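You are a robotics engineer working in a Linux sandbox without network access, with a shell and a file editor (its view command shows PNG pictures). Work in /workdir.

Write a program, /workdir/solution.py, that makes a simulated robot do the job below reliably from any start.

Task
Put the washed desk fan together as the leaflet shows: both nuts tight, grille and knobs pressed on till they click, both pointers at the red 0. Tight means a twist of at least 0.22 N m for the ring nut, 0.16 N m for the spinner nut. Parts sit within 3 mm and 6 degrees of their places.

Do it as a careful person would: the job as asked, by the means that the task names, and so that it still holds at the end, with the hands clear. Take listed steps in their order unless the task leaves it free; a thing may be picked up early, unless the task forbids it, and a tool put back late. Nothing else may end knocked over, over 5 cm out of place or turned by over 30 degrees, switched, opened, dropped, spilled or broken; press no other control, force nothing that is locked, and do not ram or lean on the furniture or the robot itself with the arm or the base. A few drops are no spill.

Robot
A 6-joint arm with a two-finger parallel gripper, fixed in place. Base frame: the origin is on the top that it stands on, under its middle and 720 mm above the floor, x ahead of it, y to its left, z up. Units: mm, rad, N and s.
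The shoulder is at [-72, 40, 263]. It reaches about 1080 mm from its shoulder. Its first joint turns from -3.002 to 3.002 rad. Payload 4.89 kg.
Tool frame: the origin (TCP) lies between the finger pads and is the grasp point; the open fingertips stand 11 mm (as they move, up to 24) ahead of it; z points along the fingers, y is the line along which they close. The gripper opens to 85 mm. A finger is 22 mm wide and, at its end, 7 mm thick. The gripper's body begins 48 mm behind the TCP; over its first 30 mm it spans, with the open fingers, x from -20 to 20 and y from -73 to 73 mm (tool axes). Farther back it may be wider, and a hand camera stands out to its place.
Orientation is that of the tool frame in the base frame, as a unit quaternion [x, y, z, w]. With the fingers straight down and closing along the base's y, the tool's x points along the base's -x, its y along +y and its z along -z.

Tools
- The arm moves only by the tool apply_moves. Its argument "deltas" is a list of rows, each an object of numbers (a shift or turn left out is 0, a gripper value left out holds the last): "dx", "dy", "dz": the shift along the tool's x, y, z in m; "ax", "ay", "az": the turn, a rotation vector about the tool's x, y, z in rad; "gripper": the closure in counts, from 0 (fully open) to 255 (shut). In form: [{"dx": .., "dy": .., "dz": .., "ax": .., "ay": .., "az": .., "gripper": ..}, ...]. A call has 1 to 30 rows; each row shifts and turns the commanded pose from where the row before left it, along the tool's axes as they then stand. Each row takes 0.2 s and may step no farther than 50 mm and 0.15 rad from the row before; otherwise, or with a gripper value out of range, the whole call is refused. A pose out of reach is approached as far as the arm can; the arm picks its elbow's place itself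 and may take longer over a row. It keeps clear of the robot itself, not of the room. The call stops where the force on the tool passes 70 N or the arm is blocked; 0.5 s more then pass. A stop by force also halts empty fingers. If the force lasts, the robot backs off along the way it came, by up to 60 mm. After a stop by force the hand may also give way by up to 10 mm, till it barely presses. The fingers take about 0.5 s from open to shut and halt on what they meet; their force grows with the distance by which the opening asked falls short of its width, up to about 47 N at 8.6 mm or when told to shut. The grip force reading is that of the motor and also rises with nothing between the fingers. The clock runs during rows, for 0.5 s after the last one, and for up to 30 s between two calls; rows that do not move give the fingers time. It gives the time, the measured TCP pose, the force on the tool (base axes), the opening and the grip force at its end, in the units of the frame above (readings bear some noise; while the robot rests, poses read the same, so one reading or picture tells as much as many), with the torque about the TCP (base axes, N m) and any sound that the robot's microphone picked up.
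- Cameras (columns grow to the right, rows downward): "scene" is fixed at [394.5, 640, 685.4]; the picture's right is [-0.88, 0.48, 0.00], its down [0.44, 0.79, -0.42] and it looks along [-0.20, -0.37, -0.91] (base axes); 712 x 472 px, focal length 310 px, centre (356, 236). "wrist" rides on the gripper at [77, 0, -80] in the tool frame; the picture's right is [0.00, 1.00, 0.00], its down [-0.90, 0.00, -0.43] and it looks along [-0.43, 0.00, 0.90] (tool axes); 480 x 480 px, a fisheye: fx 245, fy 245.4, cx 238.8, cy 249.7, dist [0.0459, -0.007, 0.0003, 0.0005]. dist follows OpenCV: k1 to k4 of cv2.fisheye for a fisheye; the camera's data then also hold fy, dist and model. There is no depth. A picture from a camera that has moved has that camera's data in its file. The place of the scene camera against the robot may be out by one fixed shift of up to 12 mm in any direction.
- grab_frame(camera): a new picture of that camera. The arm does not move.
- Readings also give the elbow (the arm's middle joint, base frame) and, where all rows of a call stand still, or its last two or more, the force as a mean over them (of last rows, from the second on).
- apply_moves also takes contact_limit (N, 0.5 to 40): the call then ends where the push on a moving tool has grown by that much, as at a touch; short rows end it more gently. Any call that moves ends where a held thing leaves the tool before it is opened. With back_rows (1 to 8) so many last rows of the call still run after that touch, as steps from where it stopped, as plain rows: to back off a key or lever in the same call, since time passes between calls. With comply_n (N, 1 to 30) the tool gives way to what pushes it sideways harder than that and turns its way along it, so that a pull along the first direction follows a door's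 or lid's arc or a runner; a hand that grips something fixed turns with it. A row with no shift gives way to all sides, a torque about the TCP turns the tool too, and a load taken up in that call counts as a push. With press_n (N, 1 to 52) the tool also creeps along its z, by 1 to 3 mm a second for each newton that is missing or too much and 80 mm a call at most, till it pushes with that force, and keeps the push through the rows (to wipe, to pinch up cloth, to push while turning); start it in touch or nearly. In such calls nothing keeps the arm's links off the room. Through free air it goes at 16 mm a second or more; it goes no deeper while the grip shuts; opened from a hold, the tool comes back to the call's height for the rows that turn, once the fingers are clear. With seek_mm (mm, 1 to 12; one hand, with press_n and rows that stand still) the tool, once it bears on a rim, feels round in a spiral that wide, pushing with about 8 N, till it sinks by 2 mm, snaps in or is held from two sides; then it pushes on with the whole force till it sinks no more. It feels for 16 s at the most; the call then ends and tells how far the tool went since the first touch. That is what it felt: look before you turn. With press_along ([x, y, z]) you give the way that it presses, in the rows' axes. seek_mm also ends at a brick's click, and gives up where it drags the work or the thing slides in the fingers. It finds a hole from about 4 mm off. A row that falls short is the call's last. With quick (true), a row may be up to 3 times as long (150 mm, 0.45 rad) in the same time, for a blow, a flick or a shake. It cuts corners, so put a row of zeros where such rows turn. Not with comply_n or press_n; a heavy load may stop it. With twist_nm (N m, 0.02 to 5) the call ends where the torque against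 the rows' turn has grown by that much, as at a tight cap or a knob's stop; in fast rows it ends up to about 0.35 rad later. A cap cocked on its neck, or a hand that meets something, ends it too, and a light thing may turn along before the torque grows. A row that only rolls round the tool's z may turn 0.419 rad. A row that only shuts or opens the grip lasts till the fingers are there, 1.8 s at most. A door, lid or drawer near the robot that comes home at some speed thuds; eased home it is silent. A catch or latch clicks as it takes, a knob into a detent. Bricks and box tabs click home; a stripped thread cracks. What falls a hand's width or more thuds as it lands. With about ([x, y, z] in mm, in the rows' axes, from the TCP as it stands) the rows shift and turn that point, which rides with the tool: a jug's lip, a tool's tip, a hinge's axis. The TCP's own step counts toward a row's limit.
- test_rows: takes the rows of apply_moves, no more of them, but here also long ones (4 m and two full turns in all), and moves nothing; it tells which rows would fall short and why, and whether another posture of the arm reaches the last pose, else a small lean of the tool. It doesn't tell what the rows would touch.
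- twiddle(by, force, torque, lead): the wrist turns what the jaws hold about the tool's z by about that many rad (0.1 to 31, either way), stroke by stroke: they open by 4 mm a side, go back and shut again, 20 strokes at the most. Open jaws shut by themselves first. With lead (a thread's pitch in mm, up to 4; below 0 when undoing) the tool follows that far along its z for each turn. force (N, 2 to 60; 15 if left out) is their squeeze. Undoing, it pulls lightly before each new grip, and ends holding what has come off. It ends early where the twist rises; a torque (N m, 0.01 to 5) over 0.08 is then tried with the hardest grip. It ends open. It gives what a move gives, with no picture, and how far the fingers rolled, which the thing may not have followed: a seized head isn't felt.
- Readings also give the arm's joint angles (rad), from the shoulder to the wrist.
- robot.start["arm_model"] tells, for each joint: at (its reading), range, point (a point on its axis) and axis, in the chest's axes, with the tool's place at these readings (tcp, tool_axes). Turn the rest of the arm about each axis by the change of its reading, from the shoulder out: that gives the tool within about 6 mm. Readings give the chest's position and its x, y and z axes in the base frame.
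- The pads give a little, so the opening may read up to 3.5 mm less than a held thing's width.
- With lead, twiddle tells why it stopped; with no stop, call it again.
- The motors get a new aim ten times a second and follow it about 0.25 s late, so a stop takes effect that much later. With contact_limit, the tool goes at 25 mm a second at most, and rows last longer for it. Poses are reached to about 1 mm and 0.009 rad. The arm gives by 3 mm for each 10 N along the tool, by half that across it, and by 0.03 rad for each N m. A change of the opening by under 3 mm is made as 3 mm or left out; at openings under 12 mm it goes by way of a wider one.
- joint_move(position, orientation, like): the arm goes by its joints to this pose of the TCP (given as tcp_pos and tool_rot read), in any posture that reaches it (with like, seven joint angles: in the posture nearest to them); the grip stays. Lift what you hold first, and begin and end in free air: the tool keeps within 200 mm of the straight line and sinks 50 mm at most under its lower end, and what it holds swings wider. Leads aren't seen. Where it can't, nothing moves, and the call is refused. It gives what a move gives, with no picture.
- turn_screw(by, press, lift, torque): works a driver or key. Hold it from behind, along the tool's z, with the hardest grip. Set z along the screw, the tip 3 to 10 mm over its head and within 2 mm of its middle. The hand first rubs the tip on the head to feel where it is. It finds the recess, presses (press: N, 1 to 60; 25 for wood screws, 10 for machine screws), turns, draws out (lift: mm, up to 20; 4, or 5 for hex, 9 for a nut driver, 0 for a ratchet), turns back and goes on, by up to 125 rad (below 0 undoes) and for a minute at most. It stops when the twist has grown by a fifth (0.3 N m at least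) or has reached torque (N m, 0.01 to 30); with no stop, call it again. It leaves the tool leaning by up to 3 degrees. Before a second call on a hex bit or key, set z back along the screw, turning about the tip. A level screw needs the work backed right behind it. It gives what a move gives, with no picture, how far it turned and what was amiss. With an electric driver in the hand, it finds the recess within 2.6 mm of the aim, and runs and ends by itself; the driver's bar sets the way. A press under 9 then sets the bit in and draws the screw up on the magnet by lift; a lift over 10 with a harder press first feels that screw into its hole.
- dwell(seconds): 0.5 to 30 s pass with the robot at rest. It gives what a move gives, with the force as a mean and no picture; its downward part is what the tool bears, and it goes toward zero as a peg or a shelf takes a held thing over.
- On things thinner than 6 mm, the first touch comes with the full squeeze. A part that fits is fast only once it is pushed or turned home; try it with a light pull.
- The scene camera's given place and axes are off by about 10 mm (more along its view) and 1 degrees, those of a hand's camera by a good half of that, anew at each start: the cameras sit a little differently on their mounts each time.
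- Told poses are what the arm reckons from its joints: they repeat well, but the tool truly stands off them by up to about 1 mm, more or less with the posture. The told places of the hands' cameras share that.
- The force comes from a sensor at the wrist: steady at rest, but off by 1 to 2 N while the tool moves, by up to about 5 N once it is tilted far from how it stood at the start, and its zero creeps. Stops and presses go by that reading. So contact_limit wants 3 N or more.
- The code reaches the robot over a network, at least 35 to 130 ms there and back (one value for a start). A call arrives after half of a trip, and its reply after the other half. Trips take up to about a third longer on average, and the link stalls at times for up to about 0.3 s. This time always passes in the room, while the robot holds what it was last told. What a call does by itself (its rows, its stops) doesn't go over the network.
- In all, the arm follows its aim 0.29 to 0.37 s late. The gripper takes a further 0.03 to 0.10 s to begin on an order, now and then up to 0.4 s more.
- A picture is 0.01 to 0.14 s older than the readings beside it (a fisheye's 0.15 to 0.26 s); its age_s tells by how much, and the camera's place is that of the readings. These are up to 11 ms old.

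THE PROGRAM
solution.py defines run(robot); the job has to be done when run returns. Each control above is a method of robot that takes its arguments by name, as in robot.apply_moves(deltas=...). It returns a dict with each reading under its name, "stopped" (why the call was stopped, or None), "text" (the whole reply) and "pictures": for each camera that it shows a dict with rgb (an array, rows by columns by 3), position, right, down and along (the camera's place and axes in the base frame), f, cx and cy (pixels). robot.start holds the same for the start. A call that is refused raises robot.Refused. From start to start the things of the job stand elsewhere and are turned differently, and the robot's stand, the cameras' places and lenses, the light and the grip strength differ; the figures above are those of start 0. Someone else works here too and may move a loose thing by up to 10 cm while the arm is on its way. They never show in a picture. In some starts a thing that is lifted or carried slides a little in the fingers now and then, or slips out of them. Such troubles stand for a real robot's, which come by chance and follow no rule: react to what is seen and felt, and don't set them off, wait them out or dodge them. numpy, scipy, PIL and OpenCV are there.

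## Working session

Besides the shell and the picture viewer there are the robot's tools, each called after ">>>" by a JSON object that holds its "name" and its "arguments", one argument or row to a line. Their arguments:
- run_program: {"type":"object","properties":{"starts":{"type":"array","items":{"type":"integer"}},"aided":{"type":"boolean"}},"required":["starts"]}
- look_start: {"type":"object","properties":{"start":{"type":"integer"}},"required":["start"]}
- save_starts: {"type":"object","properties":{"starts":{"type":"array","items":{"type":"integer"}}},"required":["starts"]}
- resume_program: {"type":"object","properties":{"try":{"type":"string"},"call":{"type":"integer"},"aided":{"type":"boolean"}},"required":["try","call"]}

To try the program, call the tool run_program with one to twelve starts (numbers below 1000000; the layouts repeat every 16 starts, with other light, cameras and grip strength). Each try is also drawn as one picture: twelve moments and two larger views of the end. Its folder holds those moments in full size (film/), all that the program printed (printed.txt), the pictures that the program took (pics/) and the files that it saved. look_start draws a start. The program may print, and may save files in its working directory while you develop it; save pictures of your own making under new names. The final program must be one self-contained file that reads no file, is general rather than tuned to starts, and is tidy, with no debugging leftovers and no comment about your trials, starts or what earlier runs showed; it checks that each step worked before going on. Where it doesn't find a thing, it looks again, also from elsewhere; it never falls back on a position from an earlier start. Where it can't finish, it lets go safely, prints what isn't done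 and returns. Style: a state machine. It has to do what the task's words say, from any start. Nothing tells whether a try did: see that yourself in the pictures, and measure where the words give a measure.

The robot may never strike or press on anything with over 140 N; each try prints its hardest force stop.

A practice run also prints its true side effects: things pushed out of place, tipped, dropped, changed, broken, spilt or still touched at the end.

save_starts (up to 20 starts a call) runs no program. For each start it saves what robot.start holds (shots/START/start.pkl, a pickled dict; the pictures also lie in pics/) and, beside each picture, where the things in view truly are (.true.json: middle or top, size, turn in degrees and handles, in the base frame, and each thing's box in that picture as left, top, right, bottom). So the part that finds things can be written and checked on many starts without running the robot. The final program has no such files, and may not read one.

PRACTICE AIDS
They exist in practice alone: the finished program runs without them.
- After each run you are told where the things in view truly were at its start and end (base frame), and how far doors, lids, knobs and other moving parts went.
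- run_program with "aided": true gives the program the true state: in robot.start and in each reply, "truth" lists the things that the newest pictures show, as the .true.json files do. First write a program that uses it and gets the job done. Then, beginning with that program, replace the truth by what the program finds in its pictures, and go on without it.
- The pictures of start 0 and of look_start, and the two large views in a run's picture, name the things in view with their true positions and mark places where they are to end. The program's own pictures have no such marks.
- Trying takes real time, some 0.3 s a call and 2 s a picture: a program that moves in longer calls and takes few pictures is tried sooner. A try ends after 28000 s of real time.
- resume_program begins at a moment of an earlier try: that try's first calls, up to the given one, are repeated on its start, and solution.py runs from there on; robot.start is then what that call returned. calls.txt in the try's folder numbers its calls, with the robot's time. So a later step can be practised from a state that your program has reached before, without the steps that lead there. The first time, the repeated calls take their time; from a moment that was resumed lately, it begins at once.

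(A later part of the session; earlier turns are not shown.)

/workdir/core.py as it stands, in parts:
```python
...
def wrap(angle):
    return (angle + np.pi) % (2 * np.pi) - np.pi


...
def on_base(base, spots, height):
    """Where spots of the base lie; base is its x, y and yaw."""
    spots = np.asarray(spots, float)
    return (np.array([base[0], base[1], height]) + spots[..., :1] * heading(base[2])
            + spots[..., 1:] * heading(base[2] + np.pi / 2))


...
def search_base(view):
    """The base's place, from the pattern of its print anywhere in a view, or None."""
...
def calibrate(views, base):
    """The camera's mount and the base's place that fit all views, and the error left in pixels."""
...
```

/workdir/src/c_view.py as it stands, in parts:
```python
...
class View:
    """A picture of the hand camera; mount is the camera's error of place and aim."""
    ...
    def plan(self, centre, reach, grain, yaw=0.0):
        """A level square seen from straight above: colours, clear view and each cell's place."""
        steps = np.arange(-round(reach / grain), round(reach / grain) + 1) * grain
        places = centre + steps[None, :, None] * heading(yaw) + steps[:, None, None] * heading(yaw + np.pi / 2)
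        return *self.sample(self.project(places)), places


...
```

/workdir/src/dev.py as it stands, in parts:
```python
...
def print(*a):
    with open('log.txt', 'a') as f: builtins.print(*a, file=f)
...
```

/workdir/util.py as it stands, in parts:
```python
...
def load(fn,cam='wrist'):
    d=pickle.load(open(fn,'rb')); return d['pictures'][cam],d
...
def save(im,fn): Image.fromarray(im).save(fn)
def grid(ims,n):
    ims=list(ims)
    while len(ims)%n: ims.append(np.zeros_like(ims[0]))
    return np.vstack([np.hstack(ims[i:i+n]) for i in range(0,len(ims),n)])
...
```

```bash
cd /workdir && ls && wc -l src/* && cat src/a_head.py src/b_arm.py
```

```text
ba0.py
ba1.py
ba2.py
ba3.py
core.py
exp1.py
exp10.py
exp11.py
exp2.py
exp3.py
exp4.py
exp5.py
exp6.py
exp7.py
exp8.py
exp9.py
lib.py
m8.npy
pics
runs
shots
solution.py
src
start0
t1.py
util.py
   56 src/a_head.py
  184 src/b_arm.py
   63 src/c_view.py
  101 src/d_base.py
    7 src/dev.py
  411 total
"""Puts the desk fan together in the leaflet's order.

Order: both knobs, rear guard, ring nut, rotor, spinner nut, front grille.
The hand camera is first calibrated on the scales printed on the fan's base.
Each part then passes through the states FIND, PICK, PLACE and FASTEN, and
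each state checks its own result. Lengths are in mm, angles in rad.

A pose is [x, y, z, yaw, roll, lean]: yaw is the direction from the hand
camera to the fingers, lean a turn about the line along which they close.
"""
from dataclasses import dataclass, field

import cv2
import numpy as np
from scipy import ndimage
from scipy.optimize import least_squares
from scipy.spatial.transform import Rotation

UP = np.array([0.0, 0, 1, 0, 0, 0])
FINGERS_DOWN = np.diag([-1.0, 1, -1])


class Trouble(Exception):
    """A step did not work."""


def wrap(angle):
    return (angle + np.pi) % (2 * np.pi) - np.pi


def heading(angle):
    return np.stack([np.cos(angle), np.sin(angle), np.zeros_like(angle)], -1)


def turn(vector):
    return cv2.Rodrigues(np.array(vector, float))[0]


def axes_of(pose):
    """The tool's axes, as columns, at a pose."""
    return turn([0, 0, pose[3]]) @ turn([pose[4], pose[5], 0]) @ FINGERS_DOWN


def pose_of(position, axes, yaw_near):
    """The pose with these axes whose yaw lies nearest to yaw_near."""
    x, y, z, w = Rotation.from_matrix(axes @ FINGERS_DOWN).as_quat()
    yaw = yaw_near + wrap(2 * np.arctan2(z, w) - yaw_near)
    tilt = Rotation.from_matrix(turn([0, 0, -yaw]) @ axes @ FINGERS_DOWN).as_rotvec()
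    return np.r_[position, yaw, tilt[:2]]


def tip_reach(opening):
    """How far the fingertips stand ahead of the TCP: they swing on an arc."""
    return np.sqrt(57.0 ** 2 - (opening / 2 - 6) ** 2) - 33


# ---------------------------------------------------------------- the arm

STILL = {"dx": 0.0}
FREE_RADIUS = 420   # nearer than this to its first joint, the arm has to stay low


class Arm:
    """Moves to poses in the base frame and keeps track of the commanded one."""

    def __init__(self, robot):
        self.robot = robot
        self.last = robot.start
        model = robot.start["arm_model"]
        chest = np.array(robot.start["chest position"])
        point, axis = np.array(model["point"]) + chest, np.array(model["axis"])
        tcp = np.array(model["tcp"]) + chest
        self.pivot = point[0]
        self.side = (tcp - point[0]) @ axis[1]
        self.span = sum(np.linalg.norm(np.cross(point[j] - point[i], axis[1]))
                        for i, j in ((1, 3), (3, 4)))
        self.hand_length = (tcp - point[5]) @ axis[6]
        self.wrist_length = abs((tcp - point[5]) @ axis[5])
        self.roll_limit = model["range"][6][1] - 0.12
        self.aim = self.pose

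    @property
    def pose(self):
        joints = self.last["joint angles"]
        axes = Rotation.from_quat(self.last["tool_rot"]).as_matrix()
        return pose_of(self.last["tcp_pos"], axes, joints[0] - joints[6])

    @property
    def width(self):
        return self.last["width"]

    def polar(self, place):
        x, y = place[0] - self.pivot[0], place[1] - self.pivot[1]
        return np.hypot(x, y), np.arctan2(y, x)

    def swing(self, place):
        """The first joint's angle with the wrist over a place."""
        radius, bearing = self.polar(place)
        return bearing - np.arcsin(min(1.0, self.side / radius))

    def at(self, position, yaw, lean=0.0):
        """A pose, with its yaw in the turn that the last joint covers."""
        middle = self.swing(position)
        return np.r_[position, middle + wrap(yaw - middle), 0, lean]

    def easy(self, pose):
        """Whether a pose keeps the elbow bent and the last joint off its stops."""
        axes = axes_of(pose)
        wrist = pose[:3] - self.hand_length * axes[:, 2]
        swing = self.swing(wrist)
        across = heading(swing + np.pi / 2)
        outward = np.cross(axes[:, 2], across)
        outward /= np.linalg.norm(outward)
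        joint = wrist - self.wrist_length * outward - self.side * across
        roll = np.arctan2(outward @ axes[:, 1], -outward @ axes[:, 0])
        return (np.linalg.norm(joint - self.pivot) < self.span - 10
                and abs(roll) < self.roll_limit and abs(swing - pose[3] - roll) < 1)

    def reaches(self, *poses):
        """Whether the arm can go to these poses, one after the other."""
        if not all(self.easy(pose) for pose in poses):
            return False
        if all(self.polar(pose)[0] >= FREE_RADIUS for pose in poses):
            return True
        path = [*self.arc(self.aim, self.outside(poses[0]), 5), *poses]
        return "would fall short" not in self.robot.test_rows(deltas=self.rows(path))["text"]

    def outside(self, pose):
        radius, bearing = self.polar(pose)
        return pose + np.r_[max(0, FREE_RADIUS - radius) * heading(bearing), 0, 0, 0]

    def arc(self, start, goal, count):
        """Poses from start to goal on a curve round the first joint."""
        path = np.linspace(start, goal, count)
        radius, bearing = np.linspace(self.polar(start), self.polar(goal), count).T
        path[:, :2] = self.pivot[:2] + radius[:, None] * heading(bearing)[:, :2]
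        return path

    @staticmethod
    def rows(path):
        rows = []
        for before, after in zip(path, path[1:]):
            axes = axes_of(before)
            shift = axes.T @ (after[:3] - before[:3]) / 1000
            twist = Rotation.from_matrix(axes.T @ axes_of(after)).as_rotvec()
            rows.append(dict(zip(("dx", "dy", "dz", "ax", "ay", "az"), map(float, [*shift, *twist]))))
        return rows

    def send(self, rows, **options):
        """Runs rows; tells whether all of them ran."""
        for first in range(0, len(rows), 30):
            self.last = self.robot.apply_moves(deltas=rows[first:first + 30], **options)
            if self.last["stopped"] or "out of reach" in self.last["text"]:
                self.aim = self.pose
                return False
        return True

    def move(self, *goals, step=40.0):
        """Goes through free air, starting and stopping smoothly."""
        corners = np.array([self.aim, *goals])
        legs = np.diff(corners, axis=0)
        time = np.r_[0, np.cumsum(1e-6 + np.maximum(np.linalg.norm(legs[:, :3], axis=1) / step,
                                                    np.linalg.norm(legs[:, 3:], axis=1) / 0.13))]
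        count = int(np.ceil(time[-1]))
        pace = np.convolve(np.ones(count), np.ones(min(count, 3)))
        ticks = np.r_[0, np.cumsum(pace)] / pace.sum() * time[-1]
        path = np.stack([np.interp(ticks, time, column) for column in corners.T], 1)
        if not self.send(self.rows(path) + [STILL] * 2):
            raise Trouble(self.last["stopped"] or "a pose is out of reach")
        self.aim = corners[-1] + 0.7 * (self.pose - corners[-1])

    def ease_down(self, goal, drop=6.0):
        """Comes down on a pose in short steps, each of which takes out the error left."""
        for share in (0.66, 0.33, 0.0):
            self.move(goal + UP * drop * share, step=20)

    def feel(self, goal, force=4.0, step=1.0):
        """Goes slowly toward a pose; tells whether it touched something on the way."""
        count = int(np.ceil(np.linalg.norm(goal[:3] - self.aim[:3]) / step)) + 1
        if self.send(self.rows(np.linspace(self.aim, goal, count + 1)) + [STILL], contact_limit=force):
            self.aim = goal.copy()
            return False
        if "force" not in (self.last["stopped"] or ""):
            raise Trouble(self.last["stopped"] or "a pose is out of reach")
        return True

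    def press(self, force, rows=6, **options):
        """Pushes straight down; tells whether something snapped home."""
        down = -axes_of(self.pose)[2]
        self.send([STILL] * rows, press_n=force, press_along=[float(part) for part in down], **options)
        self.aim = self.pose
        return self.heard("snap", "click")

    def heard(self, *sounds):
        return any(sound in str(self.last.get("heard", "")) for sound in sounds)

    def rise(self, height):
        """Goes straight up, by so much more as the arm has given way under a push."""
        give = 0.45 * max(0.0, self.last["contact_force"][2] - 2)
        self.move(self.aim + UP * (height + give), step=15)
        self.aim = self.pose

    def grip(self, opening):
        counts = int(round(255 * (1 - min(opening, 85) / 85)))
        self.send([{"gripper": counts}, STILL, STILL])

    def travel(self, goal, obstacles, floor, load=()):
        """Goes to a pose no higher than the hand and its load need to clear all things."""
        stops = [self.aim, self.outside(self.aim), self.outside(goal), goal]
        if np.linalg.norm(goal[:2] - self.aim[:2]) < 40:
            stops = [self.aim, goal]
        path = np.concatenate([self.arc(a, b, 25) for a, b in zip(stops, stops[1:])])
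        body = np.array([*hand_shape(self.width), *load])
        need = np.array([pose[2] - clearance(pose, body, obstacles, floor, 12) for pose in path])
        run = np.r_[0, np.cumsum(np.linalg.norm(np.diff(path[:, [0, 1, 3]] * [1, 1, 80], axis=0), axis=1))]
        need = ndimage.maximum_filter1d(need, 3)
        ramps = need[None] - 1.5 * np.abs(run[:, None] - run[None])
        path[:, 2] = np.maximum(path[:, 2], ramps.max(1))
        self.move(*path, goal, step=32 if len(load) else 45)


def hand_shape(opening):
    """The hand's underside as discs: x, y, z in the tool frame, and radius."""
    pairs = [(opening / 2 + 4, tip_reach(opening), 12), (opening / 2 + 16, tip_reach(opening) - 32, 18),
             (opening / 4 + 30, -38, 24)]
    return [(0, side * y, z, radius) for y, z, radius in pairs for side in (-1, 1)] + [
        (0, 0, -48, 40), (80, 0, -60, 30), (-45, 0, -80, 28), (0, 0, -175, 170)]


def clearance(pose, body, obstacles, floor=-np.inf, margin=0.0):
    """How far a body of discs could sink from a pose. An obstacle is x, y, top, radius."""
    points = pose[:3] + body[:, :3] @ axes_of(pose).T
    room = points[:, 2].min() - floor
    for x, y, top, radius in obstacles:
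        over = np.hypot(points[:, 0] - x, points[:, 1] - y) < radius + body[:, 3] + margin
        if over.any():
            room = min(room, points[over, 2].min() - top - margin)
    return room
```

```bash
cd /workdir && cat src/c_view.py src/d_base.py src/dev.py exp11.py
```

```text
# ---------------------------------------------------------------- pictures

CAMERA = np.array([77.0, 0, -80])   # roughly where the hand camera is, in the tool frame


class View:
    """A picture of the hand camera; mount is the camera's error of place and aim."""

    def __init__(self, picture, pose, opening, mount):
        self.picture, self.pose, self.opening = picture, pose, opening
        self.rgb = picture["rgb"].astype(np.float32)
        self.set_mount(mount)
        self.clear = self.clear_mask()

    def set_mount(self, mount):
        told = np.array([self.picture[name] for name in ("right", "down", "along")]).T
        self.eye = self.picture["position"] + told @ mount[:3]
        self.axes = told @ turn(mount[3:])

    def project(self, points):
        lens = self.picture
        local = (points - self.eye) @ self.axes
        off_axis = np.maximum(np.hypot(local[..., 0], local[..., 1]), 1e-9)
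        angle = np.arctan2(off_axis, local[..., 2])
        scale = angle * np.polyval([*lens["dist"][::-1], 1], angle ** 2) / off_axis
        return local[..., :2] * scale[..., None] * [lens["f"], lens["fy"]] + [lens["cx"], lens["cy"]]

    def clear_mask(self):
        """1 where the picture shows neither the hand nor the lens's dark corners."""
        mask = np.zeros(self.rgb.shape[:2], np.uint8)
        cv2.circle(mask, (int(self.picture["cx"]), int(self.picture["cy"])), int(1.1 * self.picture["f"]), 1, -1)
        gap, tip = self.opening / 2, tip_reach(self.opening)
        cuts = [(11.5, gap, gap + 8, tip), (11.5, gap, gap + 14, tip - 34), (18, gap - 1, gap + 24, tip - 36),
                (20, gap / 2 - 4, gap / 4 + 58, -45), (38, 0, 75, -50), (38, 0, 75, -75)]
        for side in (-1, 1):
            for pair in zip(cuts, cuts[1:]):
                corners = [(sign * x, side * y, z) for x, *ys, z in pair for y in ys for sign in (-1, 1)]
                pixels = self.project(self.pose[:3] + np.array(corners) @ axes_of(self.pose).T)
                cv2.fillConvexPoly(mask, cv2.convexHull(np.round(pixels).astype(np.int32)), 0)
        return mask.astype(np.float32)

    def sample(self, pixels):
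        """The colours at a grid of pixels, and whether each is in clear view."""
        grid = pixels.astype(np.float32)
        return (np.maximum(cv2.remap(self.rgb, grid, None, cv2.INTER_CUBIC), 0),
                cv2.remap(self.clear, grid, None, cv2.INTER_LINEAR) > 0.99)

    def plan(self, centre, reach, grain, yaw=0.0):
        """A level square seen from straight above: colours, clear view and each cell's place."""
        steps = np.arange(-round(reach / grain), round(reach / grain) + 1) * grain
        places = centre + steps[None, :, None] * heading(yaw) + steps[:, None, None] * heading(yaw + np.pi / 2)
        return *self.sample(self.project(places)), places


def disc(radius):
    size = 2 * int(radius) + 1
    return cv2.getStructuringElement(cv2.MORPH_ELLIPSE, (size, size))


def blur(image, sigma):
    return cv2.GaussianBlur(image.astype(np.float32), (0, 0), sigma)


# ---------------------------------------------------------------- the fan's base

# The base's own frame lies midway between the stems, with y toward the motor.
PANEL_TOP = 28.0
STEMS = np.array([[-42.0, 0], [42.0, 0]])
SHAFT = np.array([0.0, 120])
SCALE = np.array([[0, 21.3], [14.96, 14.55], [20.92, -0.46], [15.37, -15.46]])
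DIGITS = np.concatenate([stem + SCALE for stem in STEMS])   # the middles of their ink


def on_base(base, spots, height):
    """Where spots of the base lie; base is its x, y and yaw."""
    spots = np.asarray(spots, float)
    return (np.array([base[0], base[1], height]) + spots[..., :1] * heading(base[2])
            + spots[..., 1:] * heading(base[2] + np.pi / 2))


def ink(colours, grain):
    """How much darker than their surroundings thin strokes are, from 0 to 1."""
    green = blur(colours[..., 1], 0.7) + 8
    return 1 - green / cv2.morphologyEx(green, cv2.MORPH_CLOSE, disc(4 / grain))


def search_base(view):
    """The base's place, from the pattern of its print anywhere in a view, or None."""
    grain, half = 1.5, 50
    colours, clear, places = view.plan(np.r_[view.eye[:2], PANEL_TOP], 390, grain)
    marks = blur(ink(colours, grain) * clear, 1.2)
    marks += 0.01 * (np.indices(marks.shape).sum(0) % 2)   # keeps blank areas from matching
    words = [stem + [x, -26.5] for stem in STEMS for x in np.linspace(-14, 14, 6)]
    matches = []
    for yaw in np.arange(-np.pi, np.pi, np.radians(3)):
        pattern = np.zeros((2 * half + 1,) * 2, np.float32)
        for x, y, _ in on_base([0, 0, yaw], [*DIGITS, *words], 0) / grain + half:
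            pattern[round(y), round(x)] = 1
        _, score, _, (column, row) = cv2.minMaxLoc(cv2.matchTemplate(marks, blur(pattern, 2), cv2.TM_CCOEFF_NORMED))
        matches.append((score, *places[row + half, column + half, :2], yaw))
    for _, *guess in sorted(matches, reverse=True)[:12]:
        base = track_base(view, np.array(guess))
        if base is not None:
            return base
    return None


def read_digits(view, base):
    """The indices and the pixels of the digits that show near their expected places."""
    grain, found = 0.3, {}
    for index, digit in enumerate(on_base(base, DIGITS, PANEL_TOP)):
        colours, clear, places = view.plan(digit, 12, grain, base[2])
        marks, middle = ink(colours, grain), digit
        for _ in range(5):
            offset = (places - middle) @ turn([0, 0, base[2]])
            window = (np.abs(offset[..., 0]) < 5) & (np.abs(offset[..., 1]) < 6)
            weight = np.maximum(marks - 0.3 * marks[window].max(), 1e-9) * window
            middle = np.tensordot(weight, places, 2) / weight.sum()
        paper = cv2.morphologyEx(colours[..., 1], cv2.MORPH_CLOSE, disc(4 / grain))[window]
        if (clear[window].all() and marks[window].max() > 0.15 and paper.min() > 0.7 * paper.max()
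                and np.linalg.norm(middle - digit) < 6):
            found[index] = view.project(middle)
    return list(found), np.array(list(found.values()))


def digit_errors(view, base, digits, height=PANEL_TOP):
    indices, pixels = digits
    return (view.project(on_base(base, DIGITS[indices], height)) - pixels).ravel()


def track_base(view, base):
    """The base's place refined from a guess, or None if its digits aren't there."""
    for _ in range(2):
        digits = read_digits(view, base)
        if len(digits[0]) < 6:
            return None
        base = least_squares(lambda guess: digit_errors(view, guess, digits), base, loss="soft_l1", f_scale=0.3).x
    loose = least_squares(lambda guess: digit_errors(view, guess, digits, guess[3]), np.r_[base, PANEL_TOP])
    return base if np.sqrt(np.mean(loose.fun ** 2)) < 0.5 else None


def calibrate(views, base):
    """The camera's mount and the base's place that fit all views, and the error left in pixels."""
    mount = np.zeros(6)
    guesses = [search_base(view) for view in views]
    for _ in range(2):
        seen = [(view, read_digits(view, guess)) for view, guess in zip(views, guesses) if guess is not None]
        seen = [(view, digits) for view, digits in seen if digits[0]]
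        if len(seen) < 3:
            raise Trouble("the base's scales can't be read")

        def errors(unknown):
            for view in views:
                view.set_mount(unknown[:6])
            return np.concatenate([unknown[:6] * [0.02, 0.02, 0.01, 10, 10, 10]]
                                  + [digit_errors(view, unknown[6:], digits) for view, digits in seen])

        fit = least_squares(errors, np.r_[mount, base], loss="soft_l1", f_scale=0.4, x_scale="jac")
        error = np.sqrt(np.mean(errors(fit.x) ** 2))
        mount, base = fit.x[:6], fit.x[6:]
        guesses = [base] * len(views)
    return mount, base, error




import pickle, builtins
np.set_printoptions(suppress=True, linewidth=200, precision=2)
def print(*a):
    with open('log.txt', 'a') as f: builtins.print(*a, file=f)
STD={'stopped','text','time_s','tcp_pos','tool_rot','contact_force','moment','width','grasp_force','joint angles','elbow',"joints allow a turn about the tool's z of",'chest position','chest axes','truth','pictures','mean force','stops so far'}
def run(robot):
    arm=Arm(robot); mount=np.zeros(6); data=[]
    def look(tag):
        r=robot.grab_frame(camera='wrist'); data.append(dict(tag=tag,picture=r['pictures']['wrist'],pose=arm.pose,opening=arm.width,truth=[t for t in r['truth'] if 'foot_top_z' in t]))
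        return View(r['pictures']['wrist'],arm.pose,arm.width,mount)
    try:
        arm.move(arm.aim+UP*max(0,330-arm.aim[2]))
        arm.travel(arm.at([460,400,310],np.pi/2),[],280)
        v=look('survey'); base=search_base(v); print(base)
        obs=[(*on_base(base,SHAFT,178),18),(*on_base(base,SHAFT,112),58)]
        views=[]; arm.grip(70)
        yaws=sorted((arm.at(base[:3],base[2]+a)[3] for a in (0,np.pi/2,np.pi)),reverse=True)
        for yaw in yaws:
            for z in (190,85):
                arm.travel(arm.at(on_base(base,[10,0],z)+35*heading(yaw),yaw),obs,55); views.append(look('cal'))
        mount,base,err=calibrate(views,base); print(mount*[1,1,1,1e3,1e3,1e3],base,err)
        things={}
        for p in ([740,400,290],[200,430,290]):
            arm.travel(arm.at(p,np.pi/2),obs,95); look('survey')
            for t in data[-1]['truth']:
                if 'tray' not in t['name'] and 'fan' not in t['name']: things[t['name'],tuple(t['centre'])]=t
        arm.grip(45)
        for t in sorted(things.values(),key=lambda t:t['centre'][0]):
            c=np.array(t['centre']); r,b=arm.polar(c); top=t['foot_top_z'][1]
            cands=[]
            for off in (0,30,60,100,140):
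                for yaw in np.arange(-3,3.1,.3):
                    p=arm.at(np.r_[c[:2],top+90]+off*heading(b)*np.sign(600-r)+77*heading(yaw),yaw)
                    cands.append((off+3*abs(p[3]-arm.aim[3]),p))
            p=next(p for _,p in sorted(cands,key=lambda c:c[0]) if arm.reaches(p))
            arm.travel(p,obs,95); look('over '+t['name'])
            cands=[]
            y0=np.random.uniform(-1.5,2)
            for lean in np.arange(-.5,.51,.1):
                for yaw in np.arange(-3,3.1,.3):
                    p=arm.at(np.r_[c[:2],top+15],yaw,lean); p[:3]-=22*axes_of(p)[:,2]
                    if clearance(p,np.array(hand_shape(45)),obs+[(*u['centre'][:2],u['foot_top_z'][1],u['size'][0]/2) for u in data[-1]['truth'] if 'tray' not in u['name'] and 'fan' not in u['name']])>8:
                        cands.append((abs(lean)*30+abs(p[3]-y0),p))
            p=next((p for _,p in sorted(cands,key=lambda c:c[0]) if arm.reaches(p+UP*15,p)),None)
            if p is None: print('no hover',t); continue
            arm.travel(p,obs,55); look('hover '+t['name']); print(t['name'],p,arm.pose-p)
    except Trouble as e: print('TROUBLE',e,arm.last['text'])
    finally: pickle.dump((mount,data),open('data.pkl','wb'))
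```

```bash
cd /workdir && cat util.py; ls runs; ls runs/015_start2; ls shots/0 shots/0/pics
```

```text
import numpy as np, cv2, pickle
from PIL import Image
def load(fn,cam='wrist'):
    d=pickle.load(open(fn,'rb')); return d['pictures'][cam],d
def proj(pic,P):
    P=np.asarray(P,float)-pic['position']
    x=P@pic['right'];y=P@pic['down'];z=P@pic['along']
    if 'dist' in pic:
        r=np.hypot(x,y);t=np.arctan2(r,z);k=pic['dist'];t2=t*t
        s=t*(1+t2*(k[0]+t2*(k[1]+t2*(k[2]+t2*k[3]))))/np.maximum(r,1e-9)
        return np.stack([pic['cx']+pic['f']*x*s,pic['cy']+pic['fy']*y*s],-1)
    return np.stack([pic['cx']+pic['f']*x/z,pic['cy']+pic['f']*y/z],-1)
def plane(pic,c,u,v,w,h,res,interp=cv2.INTER_CUBIC):
    X,Y=np.meshgrid(np.arange(-w/2,w/2,res),np.arange(-h/2,h/2,res))
    P=np.array(c)+X[...,None]*np.array(u)+Y[...,None]*np.array(v)
    q=proj(pic,P).astype(np.float32)
    return cv2.remap(pic['rgb'],q[...,0],q[...,1],interp)
def top(pic,c,w,res): return plane(pic,c,[1,0,0],[0,-1,0],w,w,res)
def save(im,fn): Image.fromarray(im).save(fn)
def grid(ims,n):
    ims=list(ims)
    while len(ims)%n: ims.append(np.zeros_like(ims[0]))
    return np.vstack([np.hstack(ims[i:i+n]) for i in range(0,len(ims),n)])
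from scipy.optimize import least_squares
from scipy.spatial.transform import Rotation as Rot
np.set_printoptions(suppress=True,linewidth=160)
def corr(p,m):
    C=np.array([p['right'],p['down'],p['along']]).T
    C2=C@Rot.from_rotvec(m[3:6]).as_matrix()
    return dict(p,position=p['position']+C@m[:3],right=C2[:,0],down=C2[:,1],along=C2[:,2])
def overlay(p,circles,c,w,size=480):
    q=proj(p,np.array(c,float)); s=size/(2*w)
    M=np.array([[s,0,size/2-s*q[0]],[0,s,size/2-s*q[1]]])
    im=cv2.warpAffine(p['rgb'],M,(size,size),flags=cv2.INTER_CUBIC)
    for (x,y,z,r) in circles:
        a=np.linspace(0,2*np.pi,36 if r<40 else 90)
        Q=proj(p,np.c_[x+r*np.cos(a),y+r*np.sin(a),z+0*a])*s+M[:,2]
        for k in Q: cv2.circle(im,(int(round(k[0])),int(round(k[1]))),1,(255,0,0),-1)
    return im
def fitc(pics,x0,fix=(),rng=(4,3,2)):
    from scipy.ndimage import map_coordinates
    x=np.array(x0,float); a=np.linspace(0,2*np.pi,90,endpoint=False)
    free=[i for i in range(4) if i not in fix]
    def pts(x,dr=0): return np.c_[x[0]+(x[3]+dr)*np.cos(a),x[1]+(x[3]+dr)*np.sin(a),x[2]+0*a]
    for R in rng:
        obs=[]
        for p in pics:
            q=proj(p,pts(x)); t=np.roll(q,-1,0)-np.roll(q,1,0); n=np.c_[t[:,1],-t[:,0]]; n/=np.linalg.norm(n,axis=1)[:,None]
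            s=np.arange(-R-.5,R+.51,.1); Q=q[:,None]+s[None,:,None]*n[:,None]
            v=np.stack([map_coordinates(p['rgb'][...,k].astype(float),[Q[...,1],Q[...,0]],order=3) for k in range(3)],-1)
            g=np.linalg.norm(v[:,10:]-v[:,:-10],axis=-1); i=g.argmax(1); ok=(i>0)&(i<g.shape[1]-1)&(g.max(1)>6)
            obs.append((q+s[5:-5][i][:,None]*n,n,ok))
        def f(y):
            z=x.copy(); z[free]=y
            return np.concatenate([((proj(p,pts(z))-o)*n).sum(1)[ok] for p,(o,n,ok) in zip(pics,obs)])
        r=least_squares(f,x[free],loss='cauchy',f_scale=.4); x[free]=r.x
    print(x.round(2),'n',len(r.fun),'med',np.median(abs(r.fun)).round(2))
    return x
002_start8
003_start8
004_start8
005_start8
006_start8
007_start8
008_start8
009_start8
010_start8
011_start8
012_start8
013_start3
014_start3
014_start9
015_start11
015_start12
015_start14
015_start2
015_start26
015_start3
015_start5
015_start9
calls.txt
data.pkl
film
film.png
log.txt
pics
printed.txt
solution.py
shots/0:
pics
start.pkl

shots/0/pics:
000_scene.json
000_scene.png
000_scene.true.json
000_wrist.json
000_wrist.png
000_wrist.true.json
```

View /workdir/start0/pics/000_scene.png

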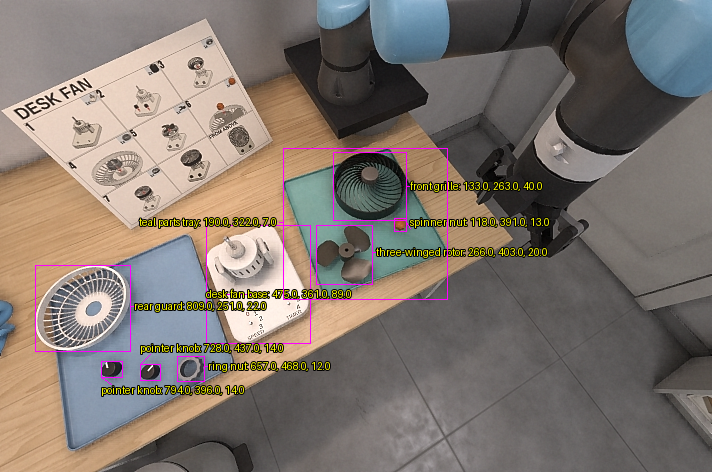

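```bash
cd /workdir && cat > v1.py <<'E'
import pickle,util,numpy as np
ims=[]
for s in (2,9):
    m,d=pickle.load(open(f'runs/015_start{s}/data.pkl','rb'))
    print([x['tag'] for x in d])
    ims+=[x['picture']['rgb'] for x in d if x['tag']=='survey']
util.save(util.grid(ims,3),'pics/v1.png')
print(d[0]['picture'].keys())
print(d[7]['truth'])
E
python v1.py
```

```text
['survey', 'cal', 'cal', 'cal', 'cal', 'cal', 'cal', 'survey', 'survey', 'over spinner nut', 'hover spinner nut', 'over front grille', 'hover front grille', 'over three-winged rotor', 'hover three-winged rotor', 'over ring nut', 'hover ring nut', 'over pointer knob', 'hover pointer knob', 'over rear guard', 'hover rear guard', 'over pointer knob', 'hover pointer knob']
['survey', 'cal', 'cal', 'cal', 'cal', 'cal', 'cal', 'survey', 'survey', 'over spinner nut', 'hover spinner nut', 'over front grille', 'hover front grille', 'over three-winged rotor', 'hover three-winged rotor', 'over ring nut', 'hover ring nut', 'over rear guard', 'hover rear guard', 'over pointer knob', 'hover pointer knob', 'over pointer knob', 'hover pointer knob']
dict_keys(['position', 'right', 'down', 'along', 'f', 'cx', 'cy', 'fy', 'dist', 'model', 'age_s', 'rgb'])
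[{'name': 'desk fan base', 'centre': [466.0, 286.0, 89.0], 'size': [170.0, 237.0, 178.0], 'yaw': 6.0, 'tilt': 0, 'foot_top_z': [0.0, 178.0]}, {'name': 'rear guard', 'centre': [760.0, 236.0, 22.0], 'size': [174.0, 174.0, 36.0], 'yaw': -2.0, 'tilt': 0, 'foot_top_z': [4.0, 40.0]}, {'name': 'three-winged rotor', 'centre': [249.0, 427.0, 20.0], 'size': [138.0, 133.0, 32.0], 'yaw': -158.0, 'tilt': 0, 'foot_top_z': [4.0, 36.0]}, {'name': 'pointer knob', 'centre': [919.0, 396.0, 10.0], 'size': [28.0, 28.0, 19.0], 'yaw': -144.0, 'tilt': 0, 'foot_top_z': [0.0, 19.0]}, {'name': 'pointer knob', 'centre': [767.0, 454.0, 14.0], 'size': [28.0, 28.0, 19.0], 'yaw': -177.0, 'tilt': 0, 'foot_top_z': [4.0, 23.0]}, {'name': 'ring nut', 'centre': [643.0, 438.0, 12.0], 'size': [47.0, 47.0, 16.0], 'yaw': -140.0, 'tilt': 0, 'foot_top_z': [4.0, 20.0]}, {'name': 'spinner nut', 'centre': [71.0, 456.0, 13.0], 'size': [29.0, 29.0, 17.0], 'yaw': -11.0, 'tilt': 0, 'foot_top_z': [4.0, 21.0]}, {'name': 'front grille', 'centre': [138.0, 270.0, 40.0], 'size': [182.0, 182.0, 72.0], 'yaw': -178.0, 'tilt': 0, 'foot_top_z': [4.0, 76.0]}, {'name': 'blue parts tray', 'centre': [744.0, 320.0, 7.0], 'size': [310.0, 335.0, 13.0], 'yaw': 179.0, 'tilt': 0, 'foot_top_z': [0.0, 13.0]}]
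```

View /workdir/pics/v1.png

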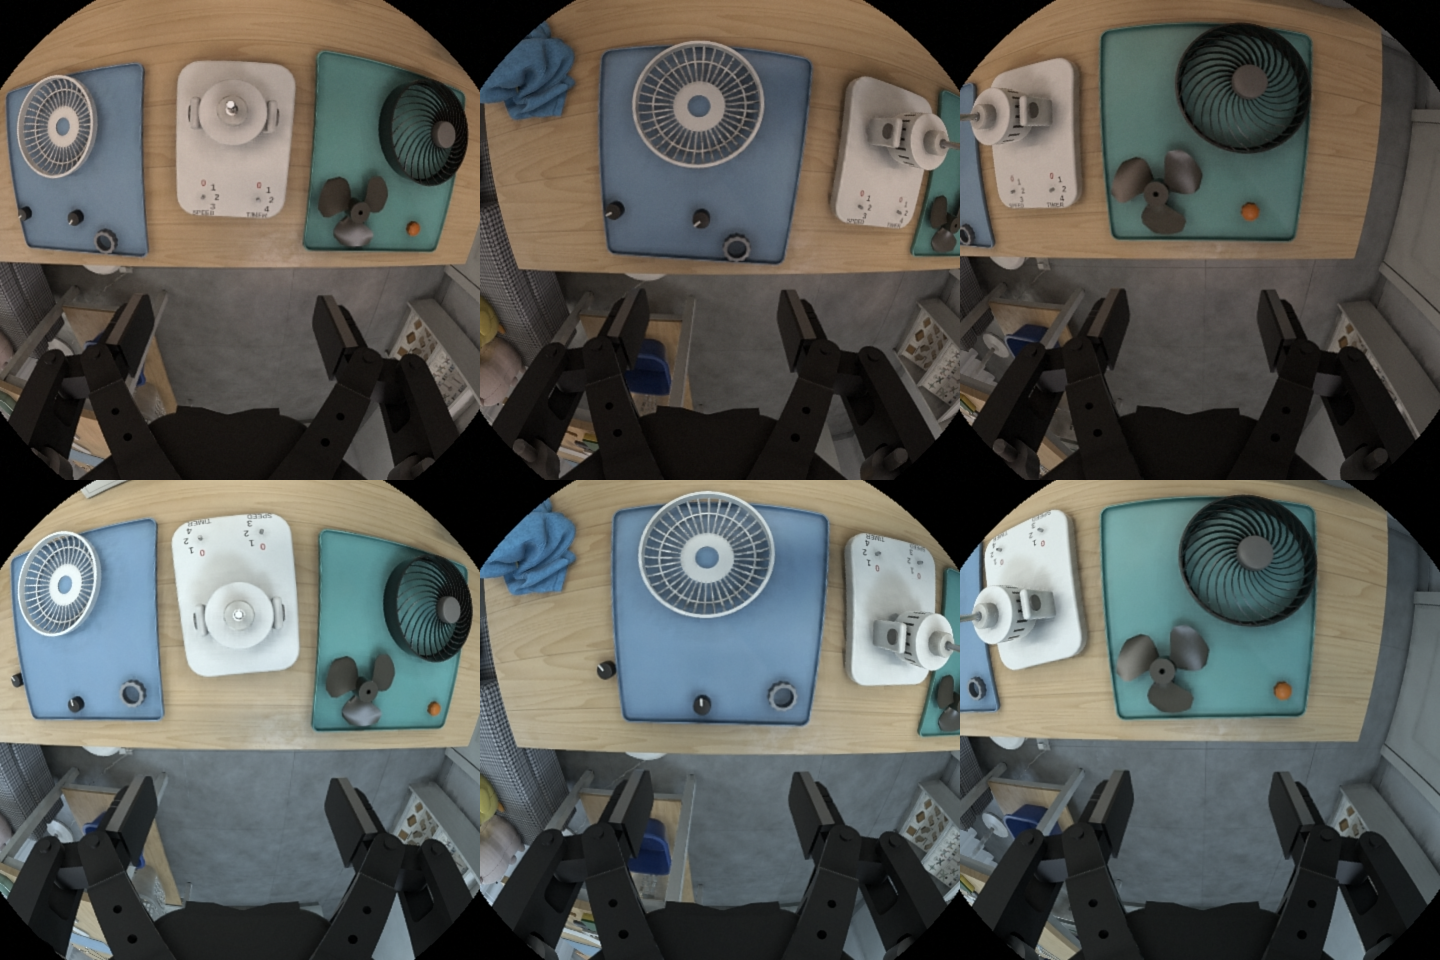

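```bash
cd /workdir && cat src/a_head.py src/b_arm.py src/c_view.py src/d_base.py > core.py && cat > t2.py <<'E'
import pickle,time,numpy as np
from core import *
np.set_printoptions(suppress=True,linewidth=200,precision=2)
for s in (2,3,5,9,11,12,14,26):
    m,d=pickle.load(open(f'runs/015_start{s}/data.pkl','rb'))
    t=[t for t in d[0]['truth'] if 'fan' in t['name']][0]
    for sel in (range(1,7),range(0,7),range(0,9)):
        views=[View(d[i]['picture'],d[i]['pose'],d[i]['opening'],np.zeros(6)) for i in sel]
        t0=time.time()
        base=search_base(views[0])
        mount,base,err=calibrate(views,base)
        c=on_base(base,[0,86.5],0)
        print(s,len(views),mount*[1,1,1,1e3,1e3,1e3],base[:2],'dyaw',np.degrees(wrap(base[2]-np.radians(t['yaw']))).round(1),'dc',c[:2]-t['centre'][:2],round(err,2),round(time.time()-t0,1))
E
python t2.py
```

```text
2 6 [  1.22  -1.82  -7.49  -8.91  18.59 -42.24] [469.97 410.64] dyaw 2.5 dc [ 3.25 -0.86] 0.18 4.3
2 7 [ 3.6  -1.69 -7.44 -8.91 -3.74  3.37] [469.95 410.24] dyaw -0.4 dc [-1.14 -1.11] 0.21 4.9
2 9 [ 3.61 -1.74 -7.37 -8.9  -2.25 -5.11] [469.94 410.31] dyaw 0.1 dc [-0.39 -1.08] 0.23 6.3
3 6 [  2.95  -0.35  -2.23  -3.81 -19.77  60.66] [483.51 354.06] dyaw -3.7 dc [-5.02  0.33] 0.2 4.3
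3 7 [ 1.65 -0.38 -2.27 -3.53 -6.32 31.8 ] [483.55 354.26] dyaw -1.8 dc [-2.24  0.21] 0.2 5.0
3 9 [ 0.74 -0.17 -2.42 -2.29  3.39 10.66] [483.58 354.41] dyaw -0.5 dc [-0.18  0.18] 0.21 6.2
5 6 [  0.29   1.91  -1.2  -10.21  -3.13   2.36] [465.93 416.07] dyaw -0.8 dc [-0.79 -0.39] 0.21 4.2
5 7 [ -0.35   1.79  -1.23 -11.03   3.75 -11.46] [465.84 416.2 ] dyaw 0.1 dc [ 0.47 -0.29] 0.24 4.8
5 9 [ -0.25   1.62  -1.14 -11.9    2.19  -6.78] [465.87 416.14] dyaw -0.2 dc [ 0.1  -0.34] 0.24 6.1
9 6 [-1.65 -1.4   1.14 -6.91  0.36 -6.65] [475.13 201.03] dyaw -0.3 dc [0.47 1.09] 0.15 4.2
9 7 [ -1.86  -1.1    1.09  -5.37   2.74 -12.2 ] [475.13 201.01] dyaw 0.1 dc [-0.05  1.02] 0.18 4.9
9 9 [ -1.17  -1.05   1.09  -5.    -1.92 -10.3 ] [475.14 201.04] dyaw -0.1 dc [0.24 1.08] 0.24 6.4
11 6 [ 3.64 -3.04 -1.42  0.93  2.45 14.26] [414.15 190.45] dyaw -0.3 dc [0.14 0.81] 0.14 4.3
11 7 [ 3.21 -3.05 -1.44  1.13  6.59  5.55] [414.19 190.3 ] dyaw 0.2 dc [-0.65  0.7 ] 0.14 5.3
11 9 [ 3.24 -3.07 -1.4   1.08  6.54  5.02] [414.19 190.29] dyaw 0.3 dc [-0.7   0.69] 0.14 6.5
12 6 [-1.82 -1.27 -9.71 -2.53 -4.46  7.09] [410.03 440.62] dyaw -0.5 dc [-0.74 -0.7 ] 0.16 4.4
12 7 [-1.87 -1.09 -9.66 -1.52 -3.51  3.08] [410.02 440.68] dyaw -0.3 dc [-0.4  -0.58] 0.19 4.8
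12 9 [-1.67 -1.22 -9.63 -2.31 -3.62 -2.47] [410.02 440.73] dyaw 0.0 dc [ 0.04 -0.46] 0.23 6.4
14 6 [ 0.05  0.19 13.5   4.18 -0.92 21.99] [493.81 429.49] dyaw -1.3 dc [-2.13  0.01] 0.18 4.4
14 7 [-0.6   0.3  13.53  4.91  6.75  6.43] [493.82 429.62] dyaw -0.3 dc [-0.62  0.12] 0.21 5.0
14 9 [-0.53  0.52 13.57  6.45  6.41  6.07] [493.82 429.65] dyaw -0.3 dc [-0.61  0.15] 0.23 6.8
26 6 [ -0.91  -3.58  12.75  -0.52  11.95 -13.05] [492.07 451.21] dyaw 1.1 dc [ 2.68 -0.18] 0.16 4.6
26 7 [ 0.22 -3.48 12.78  0.26 -0.56 13.11] [491.96 450.98] dyaw -0.6 dc [ 0.07 -0.25] 0.2 5.4
26 9 [ 0.16 -3.29 12.75  1.49  0.28 10.86] [491.97 451.01] dyaw -0.4 dc [ 0.29 -0.23] 0.22 6.4
```

```bash
cd /workdir && cat > ds.py <<'E'
import pickle,os,numpy as np,core
np.set_printoptions(suppress=True,linewidth=200,precision=2)
S=(2,3,5,9,11,12,14,26)
def get(s):
    m,d=pickle.load(open(f'runs/015_start{s}/data.pkl','rb'))
    fn=f'runs/015_start{s}/cal.pkl'
    if not os.path.exists(fn):
        views=[core.View(x['picture'],x['pose'],x['opening'],np.zeros(6)) for x in d[:9]]
        pickle.dump(core.calibrate(views,core.search_base(views[0])),open(fn,'wb'))
    m,b,_=pickle.load(open(fn,'rb'))
    for x in d: x['view']=core.View(x['picture'],x['pose'],x['opening'],m)
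    return m,b,d
def target(x):
    name=x['tag'].split(' ',1)[1]
    ts=[t for t in x['truth'] if t['name']==name]
    ref=x['view'].eye if x['tag'].startswith('over') else x['pose']
    return min(ts,key=lambda t:np.linalg.norm(np.array(t['centre'][:2])-ref[:2]))
E
cat > v2.py <<'E'
import ds,util,numpy as np,cv2
rows={}
for s in ds.S:
    m,b,d=ds.get(s)
    seen={}
    for x in d:
        if x['tag'].startswith('over'):
            t=ds.target(x); n=t['name']; seen[n]=seen.get(n,0)+1
            R=max(t['size'][0]*.62,32)
            im,cl,_=x['view'].plan(np.r_[t['centre'][:2],t['foot_top_z'][1]],R,R/95)
            rows.setdefault((n,seen[n]),[]).append(np.clip(im,0,255).astype(np.uint8)[::-1])
util.save(np.vstack([util.grid(r,8) for k,r in sorted(rows.items())]),'pics/v2.png')
E
python v2.py
```

```text
(no output)
```

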